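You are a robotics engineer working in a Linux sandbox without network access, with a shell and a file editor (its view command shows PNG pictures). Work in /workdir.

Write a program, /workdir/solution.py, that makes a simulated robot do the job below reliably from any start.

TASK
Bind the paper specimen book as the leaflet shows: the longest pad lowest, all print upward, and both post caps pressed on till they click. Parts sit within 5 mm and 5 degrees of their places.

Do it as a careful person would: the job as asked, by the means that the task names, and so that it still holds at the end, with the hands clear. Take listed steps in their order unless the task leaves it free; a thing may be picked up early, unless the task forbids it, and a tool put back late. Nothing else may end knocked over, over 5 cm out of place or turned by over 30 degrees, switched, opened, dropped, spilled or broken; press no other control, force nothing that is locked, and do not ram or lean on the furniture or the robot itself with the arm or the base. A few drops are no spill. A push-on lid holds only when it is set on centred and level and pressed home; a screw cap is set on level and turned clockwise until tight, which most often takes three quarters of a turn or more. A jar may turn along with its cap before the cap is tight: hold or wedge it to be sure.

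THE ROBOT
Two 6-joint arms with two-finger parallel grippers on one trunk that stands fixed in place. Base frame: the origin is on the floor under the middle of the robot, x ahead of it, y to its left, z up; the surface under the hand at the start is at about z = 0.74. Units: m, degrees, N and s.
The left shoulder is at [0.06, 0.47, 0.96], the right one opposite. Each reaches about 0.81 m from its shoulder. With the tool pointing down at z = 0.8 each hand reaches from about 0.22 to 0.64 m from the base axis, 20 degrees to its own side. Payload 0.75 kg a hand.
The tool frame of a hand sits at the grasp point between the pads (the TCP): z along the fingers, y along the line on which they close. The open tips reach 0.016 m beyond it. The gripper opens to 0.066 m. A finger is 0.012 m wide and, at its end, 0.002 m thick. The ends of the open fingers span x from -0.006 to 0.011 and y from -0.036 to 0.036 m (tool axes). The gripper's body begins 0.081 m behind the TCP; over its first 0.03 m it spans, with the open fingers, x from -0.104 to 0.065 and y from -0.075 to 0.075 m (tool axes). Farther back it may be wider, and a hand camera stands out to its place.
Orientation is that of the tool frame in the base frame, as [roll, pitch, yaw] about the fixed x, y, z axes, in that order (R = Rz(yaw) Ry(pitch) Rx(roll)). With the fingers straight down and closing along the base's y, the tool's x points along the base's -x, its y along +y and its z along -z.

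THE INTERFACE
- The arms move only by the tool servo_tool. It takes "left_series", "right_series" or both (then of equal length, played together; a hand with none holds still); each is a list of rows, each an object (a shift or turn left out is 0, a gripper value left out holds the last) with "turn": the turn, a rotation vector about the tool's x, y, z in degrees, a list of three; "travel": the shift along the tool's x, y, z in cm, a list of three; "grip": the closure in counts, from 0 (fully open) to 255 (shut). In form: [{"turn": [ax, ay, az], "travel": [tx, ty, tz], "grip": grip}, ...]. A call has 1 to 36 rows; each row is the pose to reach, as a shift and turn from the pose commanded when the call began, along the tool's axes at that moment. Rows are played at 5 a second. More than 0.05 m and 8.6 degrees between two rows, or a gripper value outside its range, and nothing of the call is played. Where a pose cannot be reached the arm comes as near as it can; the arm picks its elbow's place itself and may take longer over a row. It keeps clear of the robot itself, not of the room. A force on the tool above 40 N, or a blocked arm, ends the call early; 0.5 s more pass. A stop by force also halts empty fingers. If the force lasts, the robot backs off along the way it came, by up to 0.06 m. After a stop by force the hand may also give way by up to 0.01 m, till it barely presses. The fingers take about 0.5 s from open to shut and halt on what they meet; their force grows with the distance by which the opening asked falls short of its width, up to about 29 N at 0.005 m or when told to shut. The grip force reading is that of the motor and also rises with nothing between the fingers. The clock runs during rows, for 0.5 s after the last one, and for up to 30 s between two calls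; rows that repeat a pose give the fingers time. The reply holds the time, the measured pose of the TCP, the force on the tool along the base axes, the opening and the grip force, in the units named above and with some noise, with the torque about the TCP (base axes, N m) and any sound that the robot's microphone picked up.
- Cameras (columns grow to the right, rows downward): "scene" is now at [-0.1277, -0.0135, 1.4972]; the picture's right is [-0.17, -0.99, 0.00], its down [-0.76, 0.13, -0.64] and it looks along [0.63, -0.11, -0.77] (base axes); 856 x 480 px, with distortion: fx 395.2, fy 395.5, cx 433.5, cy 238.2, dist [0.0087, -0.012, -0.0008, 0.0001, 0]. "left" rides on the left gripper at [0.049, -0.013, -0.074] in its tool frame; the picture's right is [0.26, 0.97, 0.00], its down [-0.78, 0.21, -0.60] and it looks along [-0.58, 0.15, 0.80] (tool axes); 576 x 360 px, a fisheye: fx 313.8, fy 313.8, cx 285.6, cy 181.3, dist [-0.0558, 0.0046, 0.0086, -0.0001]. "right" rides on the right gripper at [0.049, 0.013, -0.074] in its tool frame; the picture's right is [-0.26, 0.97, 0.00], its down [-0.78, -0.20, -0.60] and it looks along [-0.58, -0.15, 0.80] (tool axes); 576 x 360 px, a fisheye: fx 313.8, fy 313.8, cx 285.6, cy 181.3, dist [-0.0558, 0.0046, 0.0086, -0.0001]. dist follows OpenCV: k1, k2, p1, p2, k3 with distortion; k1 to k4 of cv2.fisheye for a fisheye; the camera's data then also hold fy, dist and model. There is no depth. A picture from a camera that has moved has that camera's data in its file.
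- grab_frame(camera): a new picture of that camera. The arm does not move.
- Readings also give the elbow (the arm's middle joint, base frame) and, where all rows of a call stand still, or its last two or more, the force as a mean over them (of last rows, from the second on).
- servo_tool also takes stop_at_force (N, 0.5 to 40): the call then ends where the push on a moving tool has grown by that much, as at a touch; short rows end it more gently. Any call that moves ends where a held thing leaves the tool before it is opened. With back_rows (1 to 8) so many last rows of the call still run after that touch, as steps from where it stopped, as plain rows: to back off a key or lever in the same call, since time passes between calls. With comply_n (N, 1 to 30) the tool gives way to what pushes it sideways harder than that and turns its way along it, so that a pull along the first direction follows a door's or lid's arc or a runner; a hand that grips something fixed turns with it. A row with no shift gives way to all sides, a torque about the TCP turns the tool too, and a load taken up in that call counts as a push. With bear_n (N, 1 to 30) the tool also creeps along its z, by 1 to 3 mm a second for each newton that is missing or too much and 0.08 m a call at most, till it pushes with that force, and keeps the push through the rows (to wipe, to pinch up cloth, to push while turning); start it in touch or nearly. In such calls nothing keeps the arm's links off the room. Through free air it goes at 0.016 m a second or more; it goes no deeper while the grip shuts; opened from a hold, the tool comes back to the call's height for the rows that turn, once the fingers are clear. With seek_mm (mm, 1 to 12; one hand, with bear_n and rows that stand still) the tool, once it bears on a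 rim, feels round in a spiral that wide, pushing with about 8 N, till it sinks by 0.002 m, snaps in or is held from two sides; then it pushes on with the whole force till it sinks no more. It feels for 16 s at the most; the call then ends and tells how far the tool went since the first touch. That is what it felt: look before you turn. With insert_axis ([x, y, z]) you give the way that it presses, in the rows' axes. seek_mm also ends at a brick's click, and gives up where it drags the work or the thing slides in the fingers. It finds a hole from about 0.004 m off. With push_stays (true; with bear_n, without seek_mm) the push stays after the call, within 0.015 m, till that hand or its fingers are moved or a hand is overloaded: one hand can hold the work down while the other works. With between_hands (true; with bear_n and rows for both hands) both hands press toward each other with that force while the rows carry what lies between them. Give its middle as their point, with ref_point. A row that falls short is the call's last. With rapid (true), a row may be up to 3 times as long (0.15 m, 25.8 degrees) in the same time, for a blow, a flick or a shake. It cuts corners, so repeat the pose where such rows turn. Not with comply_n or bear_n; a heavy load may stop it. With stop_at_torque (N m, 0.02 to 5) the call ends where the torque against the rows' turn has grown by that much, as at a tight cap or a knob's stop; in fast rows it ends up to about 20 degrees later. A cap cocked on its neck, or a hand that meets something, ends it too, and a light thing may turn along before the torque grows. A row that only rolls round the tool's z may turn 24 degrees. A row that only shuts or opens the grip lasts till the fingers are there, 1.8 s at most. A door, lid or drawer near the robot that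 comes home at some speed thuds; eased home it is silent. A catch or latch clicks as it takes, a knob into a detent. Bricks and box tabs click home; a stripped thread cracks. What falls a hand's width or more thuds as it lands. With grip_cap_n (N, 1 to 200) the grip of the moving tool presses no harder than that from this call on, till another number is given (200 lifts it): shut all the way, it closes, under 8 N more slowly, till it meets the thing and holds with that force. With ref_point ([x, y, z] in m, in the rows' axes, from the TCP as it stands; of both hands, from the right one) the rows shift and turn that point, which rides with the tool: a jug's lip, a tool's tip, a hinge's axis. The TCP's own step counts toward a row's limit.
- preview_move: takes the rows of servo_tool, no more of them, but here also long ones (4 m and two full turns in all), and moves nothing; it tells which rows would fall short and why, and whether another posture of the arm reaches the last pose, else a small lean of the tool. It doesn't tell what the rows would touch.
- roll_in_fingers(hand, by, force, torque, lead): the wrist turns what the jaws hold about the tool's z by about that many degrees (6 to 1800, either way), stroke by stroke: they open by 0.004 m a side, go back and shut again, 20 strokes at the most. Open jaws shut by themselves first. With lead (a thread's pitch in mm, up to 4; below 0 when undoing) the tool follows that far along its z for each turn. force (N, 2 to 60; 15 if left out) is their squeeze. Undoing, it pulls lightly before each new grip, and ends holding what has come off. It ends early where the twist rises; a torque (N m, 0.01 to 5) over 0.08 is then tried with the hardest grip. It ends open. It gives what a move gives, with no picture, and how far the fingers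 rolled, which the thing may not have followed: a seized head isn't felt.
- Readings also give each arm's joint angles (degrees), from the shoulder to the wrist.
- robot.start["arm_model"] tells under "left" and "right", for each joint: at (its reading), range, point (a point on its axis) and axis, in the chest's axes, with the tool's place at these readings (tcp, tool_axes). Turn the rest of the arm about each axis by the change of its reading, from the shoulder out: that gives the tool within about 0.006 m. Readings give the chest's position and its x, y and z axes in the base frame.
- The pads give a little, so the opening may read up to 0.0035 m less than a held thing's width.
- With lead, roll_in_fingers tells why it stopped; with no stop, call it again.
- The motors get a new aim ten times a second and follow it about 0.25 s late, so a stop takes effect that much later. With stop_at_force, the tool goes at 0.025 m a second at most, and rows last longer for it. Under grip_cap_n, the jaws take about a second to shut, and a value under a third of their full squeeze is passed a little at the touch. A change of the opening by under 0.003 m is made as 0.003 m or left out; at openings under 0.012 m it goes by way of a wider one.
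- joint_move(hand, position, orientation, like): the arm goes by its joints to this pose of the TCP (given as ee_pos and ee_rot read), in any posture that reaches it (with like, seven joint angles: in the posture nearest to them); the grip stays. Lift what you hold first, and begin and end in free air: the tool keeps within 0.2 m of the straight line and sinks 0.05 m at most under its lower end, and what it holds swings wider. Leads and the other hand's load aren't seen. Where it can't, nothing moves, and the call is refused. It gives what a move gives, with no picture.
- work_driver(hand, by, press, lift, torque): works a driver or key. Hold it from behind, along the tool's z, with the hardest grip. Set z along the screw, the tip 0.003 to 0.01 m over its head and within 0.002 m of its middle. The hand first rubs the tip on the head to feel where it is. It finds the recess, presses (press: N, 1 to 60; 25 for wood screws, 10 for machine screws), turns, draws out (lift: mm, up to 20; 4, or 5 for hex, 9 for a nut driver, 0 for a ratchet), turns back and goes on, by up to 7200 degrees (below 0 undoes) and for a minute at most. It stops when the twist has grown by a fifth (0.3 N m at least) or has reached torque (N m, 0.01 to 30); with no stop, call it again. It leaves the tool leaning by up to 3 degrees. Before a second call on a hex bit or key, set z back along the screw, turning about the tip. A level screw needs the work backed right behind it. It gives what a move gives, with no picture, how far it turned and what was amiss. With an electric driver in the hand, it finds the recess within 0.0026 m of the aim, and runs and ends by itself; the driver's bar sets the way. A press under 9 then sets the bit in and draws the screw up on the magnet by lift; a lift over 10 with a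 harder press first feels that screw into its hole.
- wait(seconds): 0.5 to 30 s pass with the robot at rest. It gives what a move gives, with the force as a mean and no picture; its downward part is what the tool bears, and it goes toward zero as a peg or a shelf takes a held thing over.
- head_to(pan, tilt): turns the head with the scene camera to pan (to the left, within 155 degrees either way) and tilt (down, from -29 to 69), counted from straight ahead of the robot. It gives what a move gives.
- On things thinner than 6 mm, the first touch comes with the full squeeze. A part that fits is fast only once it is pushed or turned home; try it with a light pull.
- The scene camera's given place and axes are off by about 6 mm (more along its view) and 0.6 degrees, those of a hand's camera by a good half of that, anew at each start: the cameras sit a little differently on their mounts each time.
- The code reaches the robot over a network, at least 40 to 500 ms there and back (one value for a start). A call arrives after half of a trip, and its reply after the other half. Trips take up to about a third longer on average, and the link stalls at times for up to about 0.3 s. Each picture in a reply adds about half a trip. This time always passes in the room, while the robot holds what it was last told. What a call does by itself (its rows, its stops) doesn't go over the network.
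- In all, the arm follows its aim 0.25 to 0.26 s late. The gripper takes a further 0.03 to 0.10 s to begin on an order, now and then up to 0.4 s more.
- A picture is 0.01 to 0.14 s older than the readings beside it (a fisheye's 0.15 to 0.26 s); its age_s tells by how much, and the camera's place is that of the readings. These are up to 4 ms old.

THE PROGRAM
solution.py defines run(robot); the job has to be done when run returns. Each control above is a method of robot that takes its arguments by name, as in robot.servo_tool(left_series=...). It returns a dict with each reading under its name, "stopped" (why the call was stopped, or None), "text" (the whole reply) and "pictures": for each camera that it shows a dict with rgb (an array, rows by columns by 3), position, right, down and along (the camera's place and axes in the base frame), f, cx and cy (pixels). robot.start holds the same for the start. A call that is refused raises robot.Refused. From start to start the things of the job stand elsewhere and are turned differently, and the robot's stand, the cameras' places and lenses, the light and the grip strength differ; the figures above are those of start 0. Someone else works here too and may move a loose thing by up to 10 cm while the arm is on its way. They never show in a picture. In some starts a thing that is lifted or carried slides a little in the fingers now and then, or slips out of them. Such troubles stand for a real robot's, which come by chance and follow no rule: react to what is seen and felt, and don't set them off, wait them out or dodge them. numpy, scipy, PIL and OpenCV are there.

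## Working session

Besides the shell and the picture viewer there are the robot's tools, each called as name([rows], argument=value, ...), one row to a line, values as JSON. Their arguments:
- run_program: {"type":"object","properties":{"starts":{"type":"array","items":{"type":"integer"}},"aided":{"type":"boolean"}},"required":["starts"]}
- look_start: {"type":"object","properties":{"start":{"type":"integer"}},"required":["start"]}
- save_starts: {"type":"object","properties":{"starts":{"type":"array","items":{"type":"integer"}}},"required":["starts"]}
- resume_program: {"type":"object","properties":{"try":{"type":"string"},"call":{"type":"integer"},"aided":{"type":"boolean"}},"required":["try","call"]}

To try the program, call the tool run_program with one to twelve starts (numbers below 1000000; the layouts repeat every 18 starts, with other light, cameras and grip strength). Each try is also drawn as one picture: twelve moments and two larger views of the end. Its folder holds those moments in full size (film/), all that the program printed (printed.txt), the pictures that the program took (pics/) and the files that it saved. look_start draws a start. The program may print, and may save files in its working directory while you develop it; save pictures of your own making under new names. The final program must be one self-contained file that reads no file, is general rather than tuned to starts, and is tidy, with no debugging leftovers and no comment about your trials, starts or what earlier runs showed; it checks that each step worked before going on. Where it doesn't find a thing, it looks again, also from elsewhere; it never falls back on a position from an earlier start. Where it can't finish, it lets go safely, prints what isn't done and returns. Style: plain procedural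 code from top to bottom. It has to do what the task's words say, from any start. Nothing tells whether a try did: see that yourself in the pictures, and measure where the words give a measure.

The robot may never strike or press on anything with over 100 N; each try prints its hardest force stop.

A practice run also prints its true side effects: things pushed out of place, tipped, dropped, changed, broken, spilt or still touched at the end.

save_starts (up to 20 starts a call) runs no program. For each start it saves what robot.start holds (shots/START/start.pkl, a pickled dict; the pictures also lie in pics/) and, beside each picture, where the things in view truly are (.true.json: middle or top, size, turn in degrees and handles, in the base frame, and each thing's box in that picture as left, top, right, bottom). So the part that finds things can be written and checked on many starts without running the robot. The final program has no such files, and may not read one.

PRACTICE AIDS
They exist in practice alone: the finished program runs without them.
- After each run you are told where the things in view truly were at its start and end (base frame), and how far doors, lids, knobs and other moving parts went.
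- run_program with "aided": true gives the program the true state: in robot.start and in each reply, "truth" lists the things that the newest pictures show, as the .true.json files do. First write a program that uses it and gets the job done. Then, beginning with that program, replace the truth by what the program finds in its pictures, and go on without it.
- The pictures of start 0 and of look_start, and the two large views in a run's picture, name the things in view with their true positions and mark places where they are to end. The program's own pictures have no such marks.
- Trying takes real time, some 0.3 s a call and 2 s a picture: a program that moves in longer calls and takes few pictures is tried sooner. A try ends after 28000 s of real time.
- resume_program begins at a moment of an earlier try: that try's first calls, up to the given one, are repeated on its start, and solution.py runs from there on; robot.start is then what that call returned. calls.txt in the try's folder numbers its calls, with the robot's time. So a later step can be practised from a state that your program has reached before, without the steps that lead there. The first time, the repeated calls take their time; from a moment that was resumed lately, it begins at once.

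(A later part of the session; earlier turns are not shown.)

```bash
cd /workdir && cat src/p6.py
```

```text
# ---------------------------------------------------------------- handling the parts

def park(job, arm):
    """Take a hand out of the head camera's view."""
    if not arm.parked:
        T = pose((0.28, np.sign(arm.shoulder[1]) * 0.55, 1.05), pointing_down(0))
        if job.leaflet is None:
            move(job, arm, T, 0.03)
        else:
            travel(job, arm, T)
        arm.parked = True


def lookout(arm, radius, inward, turn=0):
    """A pose high over the table, this many degrees from straight ahead towards the middle."""
    azimuth = -np.sign(arm.shoulder[1]) * inward * DEG
    spot = np.r_[arm.shoulder[:2] + radius * spin_about(2, azimuth)[:2, 0], 0.92]
    return pose(spot, pointing_down(azimuth * (1 - turn), -15 * DEG))


def prospect(job, arm, view, T):
    """How many edge points of the layers a hand's view would show with the tool at T."""
    q, arm.q = arm.q, joints_for(arm, T)
    edges = sum(edges_in_view(job, view, part) for part in best_in_view(job, view))
    arm.q = q
    return edges * (leeway(joints_for(arm, T)) > 10)


def calibrate(job, arm):
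    """Learn the errors of an arm from the parts, before it goes near to any."""
    view, matches = take_picture(job, arm.camera), 0
    for turn in (0, 2, 1, 0.5):
        if matches < 8:
            poses = [lookout(arm, radius, inward, turn)
                     for radius in (0.42, 0.48) for inward in (25, 40, 55, 68)]
            travel(job, arm, max(poses, key=lambda T: prospect(job, arm, view, T)))
            matches += look_around(job, arm)
    if matches < 3:
        raise Setback(f"the {arm.name} hand's camera makes out no parts")
    arm.calibrated = True


def search(job, part):
    """Look for a part with the hands' cameras."""
    for arm in job.arms:
        for radius, inward in ((0.45, 55), (0.52, 30), (0.45, 0), (0.33, 35)):
            travel(job, arm, lookout(arm, radius, inward))
            view = take_picture(job, arm.camera)
            sort_colours(view)
            if part is job.board:
                find_book(job, view)
            else:
                find_parts(job, view, [part])
            if part.known:
                return
        park(job, arm)
    raise Setback(f"the {part.name} is nowhere to be seen")


def allow_slip(job, arm, shift):
    """The held part may have slid between the fingers, and turned about the line through them."""
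    frame = inv(where(arm.held, job.x)) @ where(arm, job.x) @ pose(FINGERTIPS - (0, 0, 3 * MM))
    loosen(job, arm.held, shift * spread([1, 0.2, 1], [0.45, 3, 0.45]), frame)


def tool_for(job, arm, T):
    """The tool pose that puts the held part at T."""
    return T @ inv(where(arm.held, job.x)) @ where(arm, job.x)


def rise(job, arm, height):
    now = where(arm, job.x)
    move(job, arm, lifted(job, arm, now, now[2, 3] + height), 0.01)


def reach_for(job, arm, part, grip):
    """Look a part over on the way down, and stop with the fingertips just above their place.

    A hand that leans far back on its camera sees the part only if it comes along the fingers.
    """
    shown = top_leaf(job) if part.bound else part
    part.tries[arm.name, grip.key] += 1
    tool = where(part, job.x) @ grip.tool
    travel(job, arm, tool @ pose((0, 0, HOVER / tool[2, 2])) if tool[2, 0] < -0.4
           else raised(tool, HOVER))
    look(job, arm, shown)
    move(job, arm, raised(where(part, job.x) @ grip.tool, 0.022))
    look(job, arm, shown)
    tool = where(part, job.x) @ grip.tool
    follow(job, arm, readings_for(job, arm, np.array(
        [raised(tool, height * MM) for height in (18, 16, 13, 10, 8, 6, 4.5, 3)])))


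def take(job, arm, part, grip):
    """Grip a part and lift it. A cap shows its distance poorly, so the table is felt first."""
    reach_for(job, arm, part, grip)
    tool = where(part, job.x) @ grip.tool
    land(job, arm, tool, FINGERTIPS, 1.5 * MM, 10 * MM * (part.kind == "cap"))
    if part.kind == "cap":
        note_touch(job, arm, finger_points(), part.anchor[2, 3])
        dip(job, arm, FINGERTIPS, apply(tool, FINGERTIPS)[2])
    set_opening(job, arm, 0)
    if abs(arm.opening - grip.width + 1 * MM) > 3 * MM:
        raise Setback(f"the fingers missed the {part.name}")
    origin, tool = where(part, job.x), where(arm, job.x)
    arm.held, arm.hold = part, Record(origin=origin, tool=inv(origin) @ tool, opening=arm.opening)
    if part.kind == "cover" and origin[2, 3] > TABLE + REST_HEIGHT / 2:
        assume(job, job.rest, origin, LYING)
    alike = flat(0, 0, 0, grip.turn * (grip.use == "bind"))
    if part.kind == "cap":
        between = pose((*apply(tool, FINGERTIPS)[:2], origin[2, 3]), origin[:3, :3])
        assume(job, part, between @ alike, spread([1.5, 0.3, 0.3], 0.5), arm)
    else:
        assume(job, part, origin @ alike, spread([1.5, 1.5, 0.5], [0.5, 0.5, 1.5]), arm)
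    rise(job, arm, 0.03)


def let_go(job, arm, opening=FULL_OPENING):
    part, arm.held = arm.held, None
    assume(job, part, where(part, job.x), LYING)
    set_opening(job, arm, opening)


def put_down(job, arm, T):
    part, tool = arm.held, T @ arm.hold.tool
    travel(job, arm, raised(tool, 0.03))
    move(job, arm, raised(tool, 0.006), 0.006)
    land(job, arm, tool, FINGERTIPS, 3 * MM, 2 * MM)
    let_go(job, arm)
    assume(job, part, T, LYING)
    rise(job, arm, 0.04)


def drag(job, arm, part, grip, T):
    """Press two fingertips on a part and slide it over the table."""
    reach_for(job, arm, part, grip)
    set_opening(job, arm, 0.012 if part.kind == "bar" else 0.028)
    press = raised(where(part, job.x) @ grip.tool, -6 * MM)
    move(job, arm, press, 0.003)
    poses = line(arm, press, raised(T @ grip.tool, -6 * MM), 0.006)
    follow(job, arm, readings_for(job, arm, np.array(poses)))
    assume(job, part, T, LYING)
    rise(job, arm, 0.04)
    set_opening(job, arm, FULL_OPENING)


# ---------------------------------------------------------------- binding

def in_book(job, part):
    return inv(where(job.board, job.x)) @ where(part, job.x)


def over_posts(job, arm, height, back=0.0):
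    return tool_for(job, arm, where(job.board, job.x) @ pose((back, arm.held.side, height)))


def look_at_both(job, arm, looseness, *wanted):
    """See how the held part and the book now stand to each other."""
    allow_slip(job, arm, looseness * (0.15 if arm.held.kind == "cap" else 1))
    loosen(job, job.board, spread([1, 1, 0], [0, 0, 1]) * looseness)
    look(job, arm, arm.held, *wanted)
    if tilt_of(inv(where(arm, job.x) @ pose(R=pointing_down(0)))
               @ where(arm.held, job.x)) > 16 * DEG:
        raise Setback(f"the {arm.held.name} has slipped in the fingers")


def view_book(job, arm):
    """Look at the book with an empty hand above its posts, for it may have slid."""
    tool = pose((0, 0, POST_TOP + 0.03), pointing_down(0)) @ pose(-FINGERTIPS)
    travel(job, arm, where(job.board, job.x) @ tool)
    loosen(job, job.board, spread([4, 4, 0], [0, 0, 3]))
    look(job, arm, top_leaf(job))
    job.board.binder = arm


def has_entered(job, arm):
    look_at_both(job, arm, 1)
    return in_book(job, arm.held)[2, 3] < POST_TOP - 2.3 * MM or job.clicked


def enter_posts(job, arm):
    """Get the held part's holes over the tips of the posts. After misses, aim a little aside."""
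    part = arm.held
    travel(job, arm, over_posts(job, arm, POST_TOP + 0.02, 0.012))
    for aside in ((0, 0), (0, 0), (0.8, 0), (-0.8, 0), (0, 0.8), (0, -0.8), (1.5, 0), (-1.5, 0)):
        offset = pose(where(job.board, job.x)[:3, :2] @ aside * MM)
        look_at_both(job, arm, 2, job.top)
        come_down(job, arm, offset @ over_posts(job, arm, POST_TOP))
        look_at_both(job, arm, 0.2)
        holes = (inv(where(arm, job.x)) @ where(part, job.x))[:3, 3]
        land(job, arm, offset @ over_posts(job, arm, POST_TOP), holes, 0.4 * MM, 4.5 * MM)
        if has_entered(job, arm):
            return
        dip(job, arm, holes, TABLE + POST_TOP - 5.5 * MM)
        if has_entered(job, arm):
            return
        if part.kind == "cap":
            allow_slip(job, arm, 1)
            note_touch(job, part, [(0, 0, 0)], TABLE + POST_TOP)
        rise(job, arm, 0.012)
        move(job, arm, over_posts(job, arm, POST_TOP + 0.02, 0.012))
    raise Setback(f"the {part.name} does not go on the posts")


def assume_seated(job, part):
    part.bound = True
    assume(job, part, where(job.board, job.x) @ pose((0, part.side, part.seat)),
           spread([0.2, 0.2, 0.2], [0.1, 0.1, 0.7]), job.board)


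def add_to_book(job, arm, opening):
    part = arm.held
    let_go(job, arm, opening)
    assume_seated(job, part)


def holds_on(arm):
    return arm.held is not None and arm.opening > arm.hold.opening - 4 * MM


def check_flat(job, arm, part):
    """See from above whether the topmost layer lies flat on the one below."""
    loosen(job, job.board, spread([1.5, 1.5, 0], [0, 0, 1.5]))
    loosen(job, part, spread([0, 0, 2], [1, 2, 1]))
    try:
        look(job, arm, part)
        T = in_book(job, part)
    finally:
        assume_seated(job, part)
    part.home = abs(T[2, 3] - part.seat) < 3.5 * MM and tilt_of(T) < 4 * DEG
    if not part.home:
        raise Setback(f"the {part.name} does not lie flat")


def thread(job, arm):
    """Lower the held layer down the posts on to the book, and let go of it."""
    part = arm.held
    enter_posts(job, arm)
    tips = apply(inv(where(part, job.x)) @ where(arm, job.x), FINGERTIPS)
    height = part.seat + max(0, 0.5 * MM - tips[2])
    with suppress(Setback):
        for _ in range(3):
            if in_book(job, part)[2, 3] > height + 2.5 * MM:
                move(job, arm, over_posts(job, arm, height), 0.004)
    add_to_book(job, arm, FULL_OPENING)
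    job.top.rim, part.rim = layer_rim(job.top, posts=False), layer_rim(part, posts=True)
    job.top = part
    rise(job, arm, TABLE + POST_TOP + 0.02 - apply(where(arm, job.x), FINGERTIPS)[2])
    check_flat(job, arm, part)


def fit_cap(job, arm):
    """Set the held cap on its post and press it on. Once there, it is never lifted again."""
    cap, on_post = arm.held, False
    try:
        enter_posts(job, arm)
        on_post = True
        press_till_click(job, arm, 22)
    finally:
        if on_post or job.clicked:
            add_to_book(job, arm, 0.03)
            cap.home = job.clicked
    rise(job, arm, 0.04)
    set_opening(job, arm, FULL_OPENING)


def press_home(job, arm, part):
    """Press a part that sits on the posts from above, with the fingers shut."""
    view_book(job, arm)
    part.tries["press"] += 1
    spot = (0.026 * (part.kind in ("pad", "cover")), part.side, part.seat + part.high[2] + 2 * MM)
    tool = where(job.board, job.x) @ pose(spot, pointing_down(0)) @ pose(-FINGERTIPS)
    move(job, arm, raised(tool, POST_TOP + 0.03 - spot[2]))
    set_opening(job, arm, 0)
    move(job, arm, raised(tool, 0.012), 0.006)
    come_down(job, arm, tool)
    try:
        land(job, arm, tool, FINGERTIPS, 1 * MM, 5 * MM)
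        if part.kind == "cap":
            press_till_click(job, arm, 34)
    finally:
        part.home = job.clicked
    rise(job, arm, POST_TOP + 0.03 - spot[2])
    set_opening(job, arm, FULL_OPENING)
    if part.kind != "cap":
        check_flat(job, arm, part)
    elif not part.home:
        raise Setback(f"the {part.name} does not click")


# ---------------------------------------------------------------- the job

def note_drop(job, arm):
    """A pad that fell over the posts may hang on their tips. Anything else is looked for."""
    part = arm.held
    let_go(job, arm)
    part.known, part.dropped = False, part is not job.board
    off_posts = in_book(job, part)[:2, 3]
    if part.kind == "pad" and norm(off_posts) < LEAD + POST_RADIUS:
        hanging = pose((*off_posts / 2, POST_TOP - 6 * MM), spin_about(1, 10 * DEG))
        assume(job, part, where(job.board, job.x) @ hanging, ASKEW)
        part.on_book = True


def recover(job, arm):
    """Put back what a hand holds, open it and lift it."""
    try:
        if holds_on(arm):
            rise(job, arm, max(0.02, TABLE + POST_TOP + 0.02 - where(arm.held, job.x)[2, 3]))
            reset_aim(job, arm)
            put_down(job, arm, arm.hold.origin)
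    except Setback as setback:
        print("While putting back:", setback)
    if arm.held:
        note_drop(job, arm)
    if not arm.parked:
        set_opening(job, arm, FULL_OPENING)
        rise(job, arm, 0.06)
        reset_aim(job, arm)


def still_to_do(job):
    return [part for part in job.parts if not part.home and part.tries["press"] < 3]


def next_step(job):
    """Look over the table, and then bind, press or shift one part."""
    job.clicked = False
    for arm in job.arms:
        park(job, arm)
    survey(job)
    for arm in job.arms:
        if not arm.calibrated:
            return calibrate(job, arm)
    due = still_to_do(job)[0]
    for part in (job.board, due):
        if not part.known:
            search(job, part)
            for arm in job.arms:
                park(job, arm)
    if due.bound and binders(job):
        return press_home(job, binders(job)[0], due)
    part, arm, grip, place = plan_step(job)
    if grip.use == "drag":
        return drag(job, arm, part, grip, place)
    if grip.use == "bind" and (job.board.binder is not arm or part.kind == "cap"):
        view_book(job, arm)
    take(job, arm, part, grip)
    if grip.use == "carry":
        put_down(job, arm, place)
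        part.tries.clear()
    elif part.kind == "cap":
        fit_cap(job, arm)
    else:
        thread(job, arm)


def run(robot):
    """Go step by step, and after a setback start the step afresh."""
    job = new_job(robot)
    robot.head_to(pan=0, tilt=50)
    setbacks = 0
    for _ in range(150):
        if not still_to_do(job) or setbacks > 20:
            break
        try:
            next_step(job)
        except (Setback, np.linalg.LinAlgError) as setback:
            print("Setback:", setback)
            setbacks += 1
            for arm in job.arms:
                with suppress(Setback):
                    recover(job, arm)
    for arm in job.arms:
        with suppress(Setback):
            park(job, arm)
    missing = [part.name for part in job.parts if not part.home]
    print("Not in place: " + ", ".join(missing) if missing else "The book is bound.")
```

```bash
cd /workdir && cat src/p2.py
```

```text
# ---------------------------------------------------------------- pictures

def project(picture, points):
    """Pixels of points given in the camera's frame."""
    x, y, z = np.moveaxis(points, -1, 0)
    k = picture["dist"]
    if picture["model"] == "fisheye":
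        r = np.hypot(x, y) + 1e-12
        angle = np.arctan2(r, z)
        bent = angle * np.polyval([k[3], k[2], k[1], k[0], 1], np.minimum(angle, 1.5) ** 2)
        u, v = x * bent / r, y * bent / r
    else:
        a, b = x / np.maximum(z, 1e-3), y / np.maximum(z, 1e-3)
        r2 = np.minimum(a * a + b * b, 3)
        scale = np.polyval([k[4], k[1], k[0], 1], r2)
        u = a * scale + 2 * k[2] * a * b + k[3] * (r2 + 2 * a * a)
        v = b * scale + 2 * k[3] * a * b + k[2] * (r2 + 2 * b * b)
    return np.stack([picture["f"] * u + picture["cx"], picture["fy"] * v + picture["cy"]], -1)


def sample(image, pixels):
    """Image values at a list or a table of pixels; zero outside of the image."""
    table = np.clip(pixels, -9, 3000).astype(np.float32).reshape(-1, pixels.shape[-2], 2)
    values = cv2.remap(image, table[..., 0], table[..., 1], cv2.INTER_LINEAR)
    return values.reshape(pixels.shape[:-1] + image.shape[2:])


def blurred(image):
    return {step: cv2.GaussianBlur(image, (0, 0), max(step, 0.6)) for step in SEARCH_STEPS}


def colour_distance(view, colours, shade):
    """How unlike a shade these colours are; brightness and saturation count for little."""
    expected = np.minimum(view.table + np.float32(shade), 255) - view.table
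    seen = colours - view.table
    hue, seen_hue = expected - expected.mean(), seen - seen.mean(-1, keepdims=True)
    saturation = np.clip(seen_hue @ hue / (hue @ hue + 1e-6), 0.7, 1.2)
    return np.hypot(norm(seen_hue - saturation[..., None] * hue, axis=-1),
                    0.3 * (seen.mean(-1) - expected.mean()))


def hidden(job, x, eye, points, seen=None, margin=1.5 * MM):
    """Which points lie behind some part other than the one that is seen."""
    covered = np.zeros(len(points), bool)
    for part in job.parts + [job.rest]:
        if part.known and part is not seen:
            back = inv(where(part, x))
            start = apply(back, eye)
            ray = apply(back, points) - start + 1e-12
            grow = np.array([margin, margin, -0.8 * MM])
            ends = (np.array([part.low - grow, part.high + grow])[:, None] - start) / ray
            enter, leave = ends.min(0).max(1), ends.max(0).min(1)
            covered |= (enter < leave) & (enter < 1) & (leave > 0)
    return covered


def finger_corners(opening, sign, back, flare=0.17):
    """Points round a finger's cross-sections at these distances from its tip (tool frame).

    The finger flares away from the hand's camera, which sees only a part of that.
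    """
    return np.array([(x, sign * (opening / 2 + y), TIP_Z - b) for b in back
                     for x in (-0.5 * MM - flare * b, 0, 10.3 * MM + 0.25 * b)
                     for y in (0, 2 * MM + 0.4 * b)])


def new_view(job, picture, camera):
    """Prepare a picture: where it is clear of the fingers, and the colour of the table in it."""
    rgb = picture["rgb"].astype(np.float32)
    view = Record(picture=picture, camera=camera, clear=np.ones(rgb.shape[:2], np.float32),
                  scaled=blurred(rgb),
                  unprinted=blurred(cv2.morphologyEx(rgb, cv2.MORPH_CLOSE, np.ones((7, 7)))))
    view.rgb = view.scaled[0.5]
    eye, arm = where(camera, job.x), camera.parent
    for sign in (-1, 1) if arm else ():
        corners = finger_corners(arm.opening, sign, np.arange(0, 0.121, 0.01))
        pixels = project(picture, apply(inv(eye) @ where(arm, job.x), corners))
        hull = cv2.convexHull(pixels.round().astype(np.int32))
        cv2.fillConvexPoly(view.clear, hull, 0)
        cv2.polylines(view.clear, [hull], True, 0, 4)
    spots = lattice(np.arange(0.25, 0.65, 0.01), np.arange(-0.5, 0.5, 0.01), [TABLE])
    spots = spots[on_map(job.table, spots) if job.table is not None else abs(spots[:, 1]) < 0.3]
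    pixels = project(picture, apply(inv(eye), spots))
    shown = (sample(view.clear, pixels) > 0.99) & ~hidden(job, job.x, eye[:3, 3], spots)
    colours = sample(view.rgb, pixels)[shown]
    colours = colours[colours.min(1) > 70]
    view.table = np.median(colours if len(colours) > 10 else rgb.reshape(-1, 3), 0)
    return view


# ---------------------------------------------------------------- matching edges

SIDE, HEAD, TAIL, PRINT, HOLE, FOOT, POST = range(7)
SEARCH_STEPS = (4, 2, 1, 0.5)
STEPS_ACROSS = np.arange(-24, 25)


def edge(kind, points, along, outward, radius=0.0, slack=0.0):
    """An edge of a model. With a radius it is one flank of a rod; slack is its inaccuracy."""
    count = len(points)
    return dict(point=np.array(points, float), along=np.ones((count, 3)) * along,
                outward=np.ones((count, 3)) * outward, kind=np.full(count, kind),
                radius=np.full(count, radius), slack=np.full(count, slack))


def ring(kind, centre, radius, count, sense=1, slack=0.0, arc=2 * np.pi):
    radial = spin_about(2, np.pi + arc * ((np.arange(count) + 0.5) / count - 0.5))[:, :, 0]
    return edge(kind, centre + radius * radial, np.cross((0, 0, 1), radial), sense * radial,
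                slack=slack)


def new_rim(edges):
    rim = Record(**{key: np.concatenate([e[key] for e in edges]) for key in edges[0]})
    rim.group = np.repeat(np.arange(len(edges)), [len(e["kind"]) for e in edges])
    return rim


def layer_rim(part, posts):
    """The edges of a layer's top, those of its foot in the same order, and its holes or posts."""
    tail, top = part.high[0], part.high[2]
    across = np.arange(-25, 26, 2.5) * MM
    lengthwise = -LEAD + 2 * MM + (tail + LEAD - 4 * MM) * np.linspace(
        0, 1, 12 if part.kind == "bar" else 44) ** (1 if part.kind == "bar" else 1.6)
    edges = []
    for height, side, ends, slack in ((top, SIDE, (HEAD, TAIL), 0), (0, FOOT, [FOOT] * 2, 1e-4)):
        for sign, x, end in zip((-1, 1), (-LEAD, tail), ends):
            edges += [edge(end, lattice([x], across, [height]), (0, 1, 0), (sign, 0, 0), 0, slack),
                      edge(side, lattice(lengthwise, [sign * WIDTH / 2], [height]), (1, 0, 0),
                           (0, sign, 0), 0, slack)]
    if part.kind == "pad":
        edges[2]["kind"][:] = PRINT
        edges[2]["point"][:, 0] -= PRINT_FROM_TAIL
    for y in (-HOLE_Y, HOLE_Y):
        if posts:
            axis = lattice([0], [y], np.arange(top + 3 * MM, 0.064 - part.seat, 0.002))
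            edges += [edge(POST, axis, (0, 0, flank), 0, POST_RADIUS) for flank in (-1, 1)]
            edges.append(ring(HOLE, np.array([0, y, top]), POST_RADIUS if part.kind == "board"
                              else HOLE_RADIUS, 8, -1, 0.2 * MM, 140 * DEG))
        elif not part.bound:
            edges.append(ring(HOLE, np.array([0, y, top]), HOLE_RADIUS, 16, -1))
    return new_rim(edges)


def cap_rim():
    return new_rim([ring(SIDE, np.array([0, 0, CAP_WALL]), CAP_RADIUS, 48, slack=0.3 * MM),
                    ring(FOOT, np.zeros(3), CAP_RADIUS, 48, slack=0.3 * MM)])


def finger_rim():
    """The outline of the open fingertips."""
    edges = []
    for sign in (-1, 1):
        tip = np.array([0, sign * FULL_OPENING / 2, TIP_Z])
        back = np.arange(1.5, 9)[:, None] * MM
        far, near = np.array([-0.17, 0, -1]), np.array([0.25, sign * 0.27, -1])
        edges += [edge(SIDE, tip + (-0.4 * MM, 0, 0) + back * far, far, (0, -sign, 0)),
                  edge(SIDE, tip + (10.3 * MM, 0, 0) + back * near, near, (1, 0, 0)),
                  edge(SIDE, tip + lattice(np.arange(2, 9) * MM, [0], [0]), (1, 0, 0),
                       (0, -sign, 0))]
    return new_rim(edges)


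def predict_edges(view, x, body):
    """Pixels of a body's edge points, the normals there, and the shift along them per motion."""
    eye, T, rim = where(view.camera, x), where(body, x), body.rim
    points, along = apply(T, rim.point), rim.along @ T[:3, :3].T
    flank = np.cross(along, points - eye[:3, 3])
    flank /= norm(flank, axis=1, keepdims=True)
    outward = np.where(rim.radius[:, None] > 0, flank, rim.outward @ T[:3, :3].T)
    points = points + rim.radius[:, None] * outward
    local = apply(inv(eye), points)
    pixels = project(view.picture, local)
    slope = np.stack([project(view.picture, local + 1e-6 * axis) - pixels
                      for axis in eye[:3, :3]], -1) / 1e-6
    tangent = np.einsum("nij,nj->ni", slope, along)
    normal = tangent[:, ::-1] * [1, -1] / (norm(tangent, axis=1, keepdims=True) + 1e-12)
    normal *= np.sign(np.einsum("ni,nij,nj->n", normal, slope, outward))[:, None]
    pull = np.einsum("ni,nij->nj", normal, slope)
    wall = -pull @ T[:3, 2] * np.ptp(rim.point[rim.kind != POST, 2]) * (body.kind != "fingers")
    return Record(points=points, pixels=pixels, normal=normal, gain=(pull * outward).sum(1),
                  wall=wall, merged=wall * ((wall > 0) & (wall <= 3) & (rim.kind <= TAIL)),
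                  jacobian=np.hstack([pull, np.cross(points, pull)]))


def visible_edges(job, view, x, body, guess):
    """Which edge points the picture should show."""
    near = guess.pixels[:, None] + np.arange(-3, 4)[:, None] * guess.normal[:, None]
    if body.kind == "fingers":
        return np.ones(len(near), bool)
    kind = body.rim.kind
    return ((sample(view.clear, near) > 0.99).all(1) & (guess.gain * MM > 0.4)
            & ((kind != FOOT) | (guess.wall > 3)) & ((kind != HOLE) | (guess.gain * MM > 1.2))
            & ~hidden(job, x, where(view.camera, x)[:3, 3], guess.points, body))


def rim_colours(job, view, x, part):
    """The colour of a layer's top next to each point of its rim.

    The head of a held or bound layer lies in the hand's shadow, so any colour counts there.
    """
    spots = lattice(np.linspace(part.low[0] + 3 * MM, part.high[0] - 3 * MM, 30),
                    np.linspace(-25 * MM, 25 * MM, 9), [part.high[2]])
    eye, points = where(view.camera, x), apply(where(part, x), spots)
    pixels = project(view.picture, apply(inv(eye), points))
    colours = sample(view.rgb, pixels)
    own = colour_distance(view, colours, part.shade)
    fits = own < np.minimum(34, colour_distance(view, colours, (0, 0, 0)))
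    fits |= (spots[:, 0] < 0.06) & (part.parent is not None and part.kind == "pad")
    fits &= (sample(view.clear, pixels) > 0.99) & ~hidden(job, x, eye[:3, 3], points, part)
    if fits.any():
        fits &= unlike(part, colours, np.median(colours[fits], 0))[0] < 1
    weights = (1 + ((part.rim.point[:, None] - spots) ** 2).sum(2) / 0.015 ** 2) ** -3 * fits
    usual = np.minimum(view.table + part.shade, 255)
    return (weights @ colours + 1e-9 * usual) / (weights.sum(1, keepdims=True) + 1e-9)


def unlike(part, colours, top):
    """How far colours differ from that of a layer's top in hue, and in hue and brightness.

    Glare may wash out some of the glossy bar, so that its saturation counts for less.
    """
    gloss = 2 if part.kind == "bar" else 1
    light, top_light = colours.mean(-1, keepdims=True) + 1, top.mean(-1, keepdims=True) + 1
    tint, top_tint = colours / light - 1, top / top_light - 1
    saturation = (tint * top_tint).sum(-1) / ((top_tint ** 2).sum(-1) + 1e-9)
    hue = norm(tint - np.clip(saturation, 0.8, 1.35 * gloss)[..., None] * top_tint, axis=-1)
    return hue / 0.16, np.hypot(hue / 0.12, np.log(light / top_light)[..., 0] / 0.18)


def edge_evidence(job, view, x, body, guess, step):
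    """Across each predicted edge point: how the colour changes, and how like that edge it is.

    A wall that is too thin to be made out shows mostly by its foot. A pad's printed line has
    plain paper before it; from afar it is taken together with the lettering.
    """
    across = step * STEPS_ACROSS + 0.6 * guess.merged[:, None]
    pixels = guess.pixels[:, None] + across[..., None] * guess.normal[:, None]
    profile, kind = sample(view.scaled[step], pixels), body.rim.kind[:, None]
    inner, outer = np.roll(profile, 3, 1), np.roll(profile, -3, 1)
    if body.kind == "pad":
        printed, image = body.rim.kind == PRINT, (view.unprinted if step > 1 else view.scaled)[step]
        depth = np.maximum(2.4 * MM * guess.gain, 3 * step)[:, None, None] * guess.normal[:, None]
        ink = profile[printed] = sample(image, pixels[printed])
        inner[printed] = np.minimum(np.roll(ink, 3, 1), sample(image, (pixels - depth)[printed]))
        outer[printed] = np.roll(ink, -3, 1)
    change = norm(np.roll(profile, -1, 1) - np.roll(profile, 1, 1), axis=2)
    if body.kind == "fingers":
        like = np.clip(3 - 4 * inner.max(2) / view.table.max(), 0, 1) * (
            outer.max(2) > inner.max(2))
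    elif body.kind == "cap":
        like = np.ones_like(change)
    else:
        top = rim_colours(job, view, x, body)[:, None]
        inner_hue, inner_all = unlike(body, inner, top)
        outer_hue, outer_all = unlike(body, outer, top)
        like = np.exp(-inner_all ** 2) * (outer_all > inner_all + 0.05)
        like *= np.exp(-outer_hue ** 2 * ((guess.wall[:, None] > 4 * step + 1) & (kind <= TAIL)))
        like = np.where(kind == FOOT, np.exp(-inner_hue ** 2) * (0.9 - 0.4 * np.exp(
            -outer_hue ** 2)), like)
        like = np.where(kind == HOLE, np.exp(-inner_hue ** 2) * (outer_all > inner_all), like)
        like = np.where(kind == POST, 0.7, like)
    if body.kind != "fingers":
        clear = sample(view.clear, pixels) > 0.99
        like = like * np.roll(clear, 3, 1) * np.roll(clear, -3, 1)
    like[:, np.abs(STEPS_ACROSS) > 20] = 0
    return change, like * change ** 2 / (change ** 2 + 9 ** 2)


def best_motion(rng, jacobian, evidence, doubt, mean):
    """The motion of a body that brings most edge points on to evidence, by guided sampling."""
    evidence = cv2.GaussianBlur(np.float32(evidence), (5, 1), 0.9)
    rows, firmness = np.arange(len(evidence)), inv(doubt)
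    scatter = inv(firmness + jacobian.T @ jacobian / len(rows) / 7 ** 2)
    centre = np.zeros(6)
    for _ in range(6):
        tries = centre + rng.standard_normal((500, 6)) @ np.linalg.cholesky(scatter).T
        tries[0] = centre
        columns = np.clip((tries @ jacobian.T).round(), -24, 24).astype(int) + 24
        surprise = np.einsum("ni,ij,nj->n", tries - mean, firmness, tries - mean)
        best = tries[np.argsort(0.4 * surprise - evidence[rows, columns].sum(1))[:30]]
        centre, scatter = best[0], 0.1 * scatter + np.cov(best.T)
    return centre


def fit_body(job, view, body):
    """Fit the belief to a body's edges, coarse to fine, without changing it yet."""
    x, prior, rim = job.x.copy(), inv(job.P), body.rim
    motion = sensitivity(body, x) - sensitivity(view.camera, x)
    doubt = motion @ job.P @ motion.T + 1e-12 * np.eye(6)
    guess = predict_edges(view, x, body)
    pull = guess.jacobian[visible_edges(job, view, x, body, guess)]
    blur = np.sqrt(np.einsum("ni,ij,nj->n", pull, doubt, pull).mean())
    for step in [s for s in SEARCH_STEPS if s <= 1 or 2.5 * s < blur] + [0.5]:
        asked = visible_edges(job, view, x, body, guess)
        if asked.sum() < 8:
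            return None
        change, evidence = edge_evidence(job, view, x, body, guess, step)
        shift = guess.jacobian / step @ best_motion(
            job.rng, guess.jacobian[asked] / step, evidence[asked], doubt, motion @ (job.x - x))
        score = (evidence * (change >= np.roll(change, 1, 1)) * (change >= np.roll(change, -1, 1))
                 * np.exp(-((STEPS_ACROSS - shift[:, None]) / 3) ** 2))
        best, good = np.clip(score.argmax(1), 2, 46), asked & (score.max(1) > 0.08)
        peak = np.take_along_axis(change, best[:, None] + np.arange(-2, 3), 1)
        peak = np.maximum(peak - 0.5 * peak[:, 2:3], 0) + 1e-9
        offset = step * (STEPS_ACROSS[best] + peak @ np.arange(-2, 3) / peak.sum(1))
        pixels = guess.pixels + offset[:, None] * guess.normal
        sigma = 0.6 * step + rim.slack * guess.gain + 0.25 * guess.merged + 0.3 * (rim.kind == POST)
        trust = good / (1 + np.bincount(rim.group, good)[rim.group] / 5) / sigma ** 2
        stray = offset - step * shift
        for _ in range(3):
            error = ((pixels - guess.pixels) * guess.normal).sum(1)
            weighted = guess.jacobian.T * trust / (1 + (stray / (3 * sigma)) ** 2) ** 2
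            information = prior + motion.T @ (weighted @ guess.jacobian) @ motion
            x = x + np.linalg.solve(information, prior @ (job.x - x) + motion.T @ weighted @ error)
            guess = predict_edges(view, x, body)
            stray = ((pixels - guess.pixels) * guess.normal).sum(1)
    good &= (np.abs(stray) < 0.7 + 1.5 * sigma) & (score.max(1) > 0.2)
    return Record(body=body, x=x, information=information, asked=asked, pixels=pixels, good=good)


def support(fit, *kinds):
    """The share of these edges that was found, by top or foot; nan if too little is in view."""
    foot = fit.body.rim.kind == FOOT
    asked, good = (flags | np.roll(flags & foot, -foot.sum()) for flags in (fit.asked, fit.good))
    asked &= np.isin(fit.body.rim.kind, kinds)
    return good[asked].mean() if asked.sum() >= 8 else np.nan


def convincing(fit):
    """Whether a fit has the marks that place its body lengthwise, and enough of its outline."""
    marks = np.nansum([weight * (support(fit, kind) - least) for kind, least, weight in (
        (HEAD, 0.35, 1), (HOLE, 0.4, 1), (POST, 0.6, 1), (TAIL, 0.5, 0.4), (PRINT, 0.5, 0.4))])
    lying_loose = fit.body.parent is None and fit.body.kind != "board"
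    return (marks >= 0 and support(fit, SIDE, HEAD, TAIL, PRINT, POST) > 0.45
            and not support(fit, SIDE) < 0.45 - 0.15 * marks
            and not (lying_loose and support(fit, HOLE) < 0.4))


def pins_down(fit):
    """Whether a fit has edges that place its body both sideways and lengthwise."""
    return fit.body.kind == "cap" or not np.isnan(
        support(fit, SIDE) + support(fit, HEAD, TAIL, PRINT, HOLE, POST))


def match_body(job, view, body, anew=False):
    """Update the belief from a body's edges. Returns the fit, or None if they aren't there."""
    fit = fit_body(job, view, body) if edges_in_view(job, view, body) >= 12 else None
    if fit is None or not convincing(fit) or (anew and not pins_down(fit)):
        return None
    if (fit.x - job.x) @ np.linalg.solve(job.P, fit.x - job.x) > 40:
        return None
    job.x, job.P = fit.x, inv(fit.information)
    job.P = (job.P + job.P.T) / 2
    return fit


def edges_in_view(job, view, body):
    return visible_edges(job, view, job.x, body, predict_edges(view, job.x, body)).sum()
```

```bash
cd /workdir && cat src/p1.py
```

```text
"""Bind the paper specimen book.

The head camera finds the parts. The hand cameras match their edges to a model, which also
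calibrates the arms. Each part is brought within reach, threaded on the posts and checked;
the caps are pressed on last. Lengths are in metres and angles in radians.
"""
import re
from collections import Counter
from contextlib import suppress
from types import SimpleNamespace

import cv2
import numpy as np
from scipy.linalg import block_diag
from scipy.spatial.transform import Rotation

MM, DEG = 1e-3, np.pi / 180
inv, norm = np.linalg.inv, np.linalg.norm

# A part's frame lies on its underside, midway between the holes; x points to the tail.
TABLE = 0.74
WIDTH, LEAD, HOLE_Y, HOLE_RADIUS = 56 * MM, 12 * MM, 17.1 * MM, 2.9 * MM
POST_TOP, POST_RADIUS, PRINT_FROM_TAIL = 70 * MM, 2.5 * MM, 3.4 * MM
CAP_RADIUS, CAP_WALL, CAP_HEIGHT, REST_HEIGHT = 9 * MM, 10 * MM, 12 * MM, 12 * MM
# In the leaflet's order: name, kind, length and thickness (mm), and RGB less that of the table.
LAYERS = [
    ("back board", "board", 204, 3, (-33, -17, 18)),
    ("green pad", "pad", 200, 8, (46, 68, 43)),
    ("pink pad", "pad", 181, 8, (98, 59, 75)),
    ("blue pad", "pad", 162, 8, (50, 66, 89)),
    ("yellow pad", "pad", 143, 8, (101, 88, 22)),
    ("orange pad", "pad", 124, 8, (98, 54, 2)),
    ("white pad", "pad", 105, 8, (96, 89, 92)),
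    ("front cover", "cover", 86, 3, (-32, -18, 12)),
    ("spine bar", "bar", 24, 8, (67, -28, -31)),
]

UPPER_ARM, FOREARM, HAND = 0.3058, 0.300, 0.200
FULL_OPENING, TIP_Z, TIP_X = 66 * MM, 16 * MM, 5 * MM


class Record(SimpleNamespace):
    __eq__, __ne__, __hash__ = object.__eq__, object.__ne__, object.__hash__


class Setback(Exception):
    """A step did not work, so that the scene has to be looked at afresh."""


# ---------------------------------------------------------------- geometry

def spin_about(axis, angle):
    """Rotation matrices about a coordinate axis, for one angle or an array of them."""
    i, j = (axis + 1) % 3, (axis + 2) % 3
    R = np.zeros(np.shape(angle) + (3, 3))
    R[..., axis, axis] = 1
    R[..., i, i] = R[..., j, j] = np.cos(angle)
    R[..., j, i] = np.sin(angle)
    R[..., i, j] = -R[..., j, i]
    return R


def pose(position=(0, 0, 0), R=np.eye(3)):
    T = np.eye(4)
    T[:3, :3], T[:3, 3] = R, position
    return T


def flat(x, y, z, yaw=0.0):
    return pose((x, y, z), spin_about(2, yaw))


def pointing_down(yaw, pitch=0.0):
    """Tool axes: the hand camera looks towards yaw, and pitch swings the fingers that way."""
    return spin_about(2, yaw) @ spin_about(1, np.pi - pitch)


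def nudge(six):
    return pose(six[:3], cv2.Rodrigues(np.array(six[3:], float))[0])


def as_six(T):
    return np.r_[T[:3, 3], Rotation.from_matrix(T[:3, :3]).as_rotvec()]


def apply(T, points):
    """Move points by a pose, or a list of points by each of an array of poses."""
    if T.ndim == 2:
        return np.asarray(points) @ T[:3, :3].T + T[:3, 3]
    return points @ np.swapaxes(T[:, :3, :3], 1, 2) + T[:, None, :3, 3]


def raised(T, height):
    return pose((0, 0, height)) @ T


def yaw_of(T):
    return np.arctan2(T[1, 0], T[0, 0])


def tilt_of(T):
    return np.arccos(min(1.0, T[2, 2]))


def lattice(*axes):
    return np.stack(np.meshgrid(*axes, indexing="ij"), -1).reshape(-1, len(axes))


def spread(shift, turn):
    """Standard deviations of a pose, from mm and degrees (one value, or one for each axis)."""
    return np.r_[np.ones(3) * shift * MM, np.ones(3) * turn * DEG]


# ---------------------------------------------------------------- arm kinematics

def forward(arm, q):
    """Tool pose for azimuth, shoulder lean, elbow bend, forearm roll, wrist pitch and spin."""
    upper = spin_about(2, q[0]) @ spin_about(1, q[1])
    fore = upper @ spin_about(1, q[2])
    R = fore @ spin_about(2, q[3]) @ spin_about(1, q[4]) @ spin_about(2, q[5])
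    return pose(arm.shoulder + UPPER_ARM * upper[:, 2] + FOREARM * fore[:, 2] + HAND * R[:, 2], R)


def joints_for(arm, T):
    """Joint angles for one tool pose or an array of them; the elbow is straight if too far."""
    wrist = T[..., :3, 3] - HAND * T[..., :3, 2] - arm.shoulder
    cosine = ((wrist ** 2).sum(-1) - UPPER_ARM ** 2 - FOREARM ** 2) / (2 * UPPER_ARM * FOREARM)
    bend = np.arccos(np.clip(cosine, -1, 1))
    lean = (np.arctan2(norm(wrist[..., :2], axis=-1), wrist[..., 2])
            - np.arctan2(FOREARM * np.sin(bend), UPPER_ARM + FOREARM * np.cos(bend)))
    azimuth = np.arctan2(wrist[..., 1], wrist[..., 0])
    M = spin_about(1, -lean - bend) @ spin_about(2, -azimuth) @ T[..., :3, :3]
    return np.stack([azimuth, lean, bend, np.arctan2(M[..., 1, 2], M[..., 0, 2]),
                     np.arccos(np.clip(M[..., 2, 2], -1, 1)),
                     np.arctan2(M[..., 2, 1], -M[..., 2, 0])], -1)


def wrist_radius(q):
    return UPPER_ARM * np.sin(q[..., 1]) + FOREARM * np.sin(q[..., 1] + q[..., 2])


def joint_errors(q, calibration):
    """How far the joints truly stand from their readings: offsets, and sag under the weight."""
    errors, forearm = np.zeros(q.shape) + calibration[:6], q[..., 1] + q[..., 2]
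    errors[..., 1] += calibration[6] * (wrist_radius(q) / 0.5 - 1)
    errors[..., 2] += calibration[7] * (np.sin(forearm) - 0.8)
    errors[..., 4] += calibration[8] * np.sin(forearm + q[..., 4])
    return errors


# ---------------------------------------------------------------- belief
# One Kalman filter (job.x, job.P) holds the errors of the arms, of their cameras and of the
# parts' poses. A body hangs on a parent: on nothing, on the board or on an arm.

ARM_DRIFT = spread(1.2, 0.3)
LYING = spread([4, 4, 0.2], [0.1, 0.1, 3])
ASKEW = spread([4, 4, 5], [5, 4, 3])


def new_slot(job, sigma):
    job.x = np.r_[job.x, np.zeros(len(sigma))]
    job.P = block_diag(job.P, np.diag(np.square(sigma)))
    return np.arange(len(job.x) - len(sigma), len(job.x))


def new_body(job, kind, sigma, parent=None, anchor=np.eye(4), **more):
    return Record(kind=kind, slot=new_slot(job, sigma), parent=parent, anchor=anchor, **more)


def where(body, x):
    if body is None:
        return np.eye(4)
    own = x[body.slot]
    if body.kind == "arm":
        return forward(body, body.q + joint_errors(body.q, own)) @ nudge(own[9:])
    return where(body.parent, x) @ body.anchor @ nudge(own)


def sensitivity(body, x):
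    """How the body shifts and turns about the base origin with each entry of the state."""
    J = np.zeros((6, len(x)))
    back, link = inv(where(body, x)), body
    while link is not None:
        for i in link.slot:
            moved = x.copy()
            moved[i] += 1e-6
            D = where(body, moved) @ back
            J[:, i] = np.r_[D[:3, 3], D[2, 1], D[0, 2], D[1, 0]] / 1e-6
        link = link.parent
    return J


def assume(job, part, T, sigma, parent=None):
    """Forget what was known of a part and take it to be at T, give or take sigma."""
    part.parent, part.anchor = parent, inv(where(parent, job.x)) @ T
    part.known, part.binder = True, None
    job.x[part.slot] = job.P[part.slot] = job.P[:, part.slot] = 0
    loosen(job, part, sigma)


def loosen(job, part, sigma, frame=np.eye(4)):
    """Allow that a part has moved by sigma along and about the axes of a frame within it."""
    R = frame[:3, :3]
    motions = np.block([[R, np.cross(frame[:3, 3], R.T).T], [0 * R, R]]) * sigma
    job.P[np.ix_(part.slot, part.slot)] += motions @ motions.T


def note_pose(job, arm, reading):
    """Take in a reading of the tool pose. The arm's local error drifts as it travels."""
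    step = as_six(inv(forward(arm, arm.q)) @ reading)
    keep = np.exp(-(norm(step[:3]) + 0.1 * norm(step[3:])) / 0.15)
    local = arm.slot[9:]
    job.x[local] *= keep
    job.P[local] *= keep
    job.P[:, local] *= keep
    job.P[local, local] += (1 - keep ** 2) * ARM_DRIFT ** 2
    arm.q = joints_for(arm, reading)


def note_touch(job, body, points, height):
    """Take in that the lowest of these points of a body rests at this height."""
    x, y, z = min(apply(where(body, job.x), points), key=lambda point: point[2])
    slope = np.array([0, 0, 1, y, -x, 0]) @ sensitivity(body, job.x)
    gain = job.P @ slope / (slope @ job.P @ slope + (0.3 * MM) ** 2)
    job.x, job.P = job.x + gain * (height - z), job.P - np.outer(gain, slope @ job.P)


def read_pose(reply, side):
    turn = Rotation.from_euler("xyz", reply[side + "_ee_rot"], degrees=True)
    return pose(reply[side + "_ee_pos"], turn.as_matrix())


def picture_pose(picture):
    axes = np.transpose([picture["right"], picture["down"], picture["along"]])
    return pose(picture["position"], Rotation.from_matrix(axes).as_matrix())


def new_arm(job, side):
    """An arm with its camera and fingers. Its errors are those of joint_errors, and a drift."""
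    sigma = np.r_[np.array([3, 2.5, 2.5, 5, 2.5, 2.5, 0.7, 0.7, 0.5]) * DEG, ARM_DRIFT]
    arm = new_body(job, "arm", sigma, name=side, grip=0, held=None, load=0.0, parked=False,
                   calibrated=False, lag=np.zeros((2, 6)),
                   shoulder=np.array([0.06, 0.47 if side == "left" else -0.47, 0.96]))
    start = job.robot.start
    arm.aim = read_pose(start, side)
    arm.q, arm.way = joints_for(arm, arm.aim), np.zeros(6)
    arm.opening = start[side + "_opening"]
    mount = inv(arm.aim) @ picture_pose(start["pictures"][side])
    arm.camera = new_body(job, "camera", spread([2.5, 2.5, 3.5], 0.35), arm, mount)
    arm.fingers = new_body(job, "fingers", spread(0.2, 0.1), arm, name="fingers",
                           rim=finger_rim())
    return arm


def new_part(job, name, kind, low, high, shade=None, seat=0.0, side=0.0):
    """A part with its bounds, its colour, and how high and how far aside it sits in the book."""
    return new_body(job, kind, LYING, name=name, low=np.array(low), high=np.array(high),
                    shade=shade, seat=seat, side=side, known=False, bound=kind == "board",
                    home=kind == "board", dropped=False, on_book=False, tries=Counter())


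def new_job(robot):
    """All that is known of the robot and the parts, which are listed in the order of binding."""
    job = Record(robot=robot, x=np.zeros(0), P=np.zeros((0, 0)), leaflet=None, table=None,
                 parts=[], clicked=False, rng=np.random.default_rng(0))
    job.head = new_body(job, "camera", spread(6, 0.6))
    job.arms = [new_arm(job, side) for side in ("left", "right")]
    height = 0.0
    for name, kind, length, thickness, shade in LAYERS:
        high = (length * MM - LEAD, WIDTH / 2, thickness * MM)
        job.parts.append(new_part(job, name, kind, (-LEAD, -WIDTH / 2, 0), high, shade, height))
        height += (thickness + 0.07) * MM
    for name, side in (("first cap", -HOLE_Y), ("second cap", HOLE_Y)):
        job.parts.append(new_part(job, name, "cap", (-CAP_RADIUS, -CAP_RADIUS, 0),
                                  (CAP_RADIUS, CAP_RADIUS, CAP_HEIGHT), None, height + MM, side))
    for part in job.parts:
        part.rim = cap_rim() if part.kind == "cap" else layer_rim(part, posts=part.bound)
    job.board = job.top = job.parts[0]
    job.rest = new_part(job, "cover rest", "rest", (-2 * MM, -18 * MM, -REST_HEIGHT),
                        (66 * MM, 18 * MM, 0))
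    return job
```

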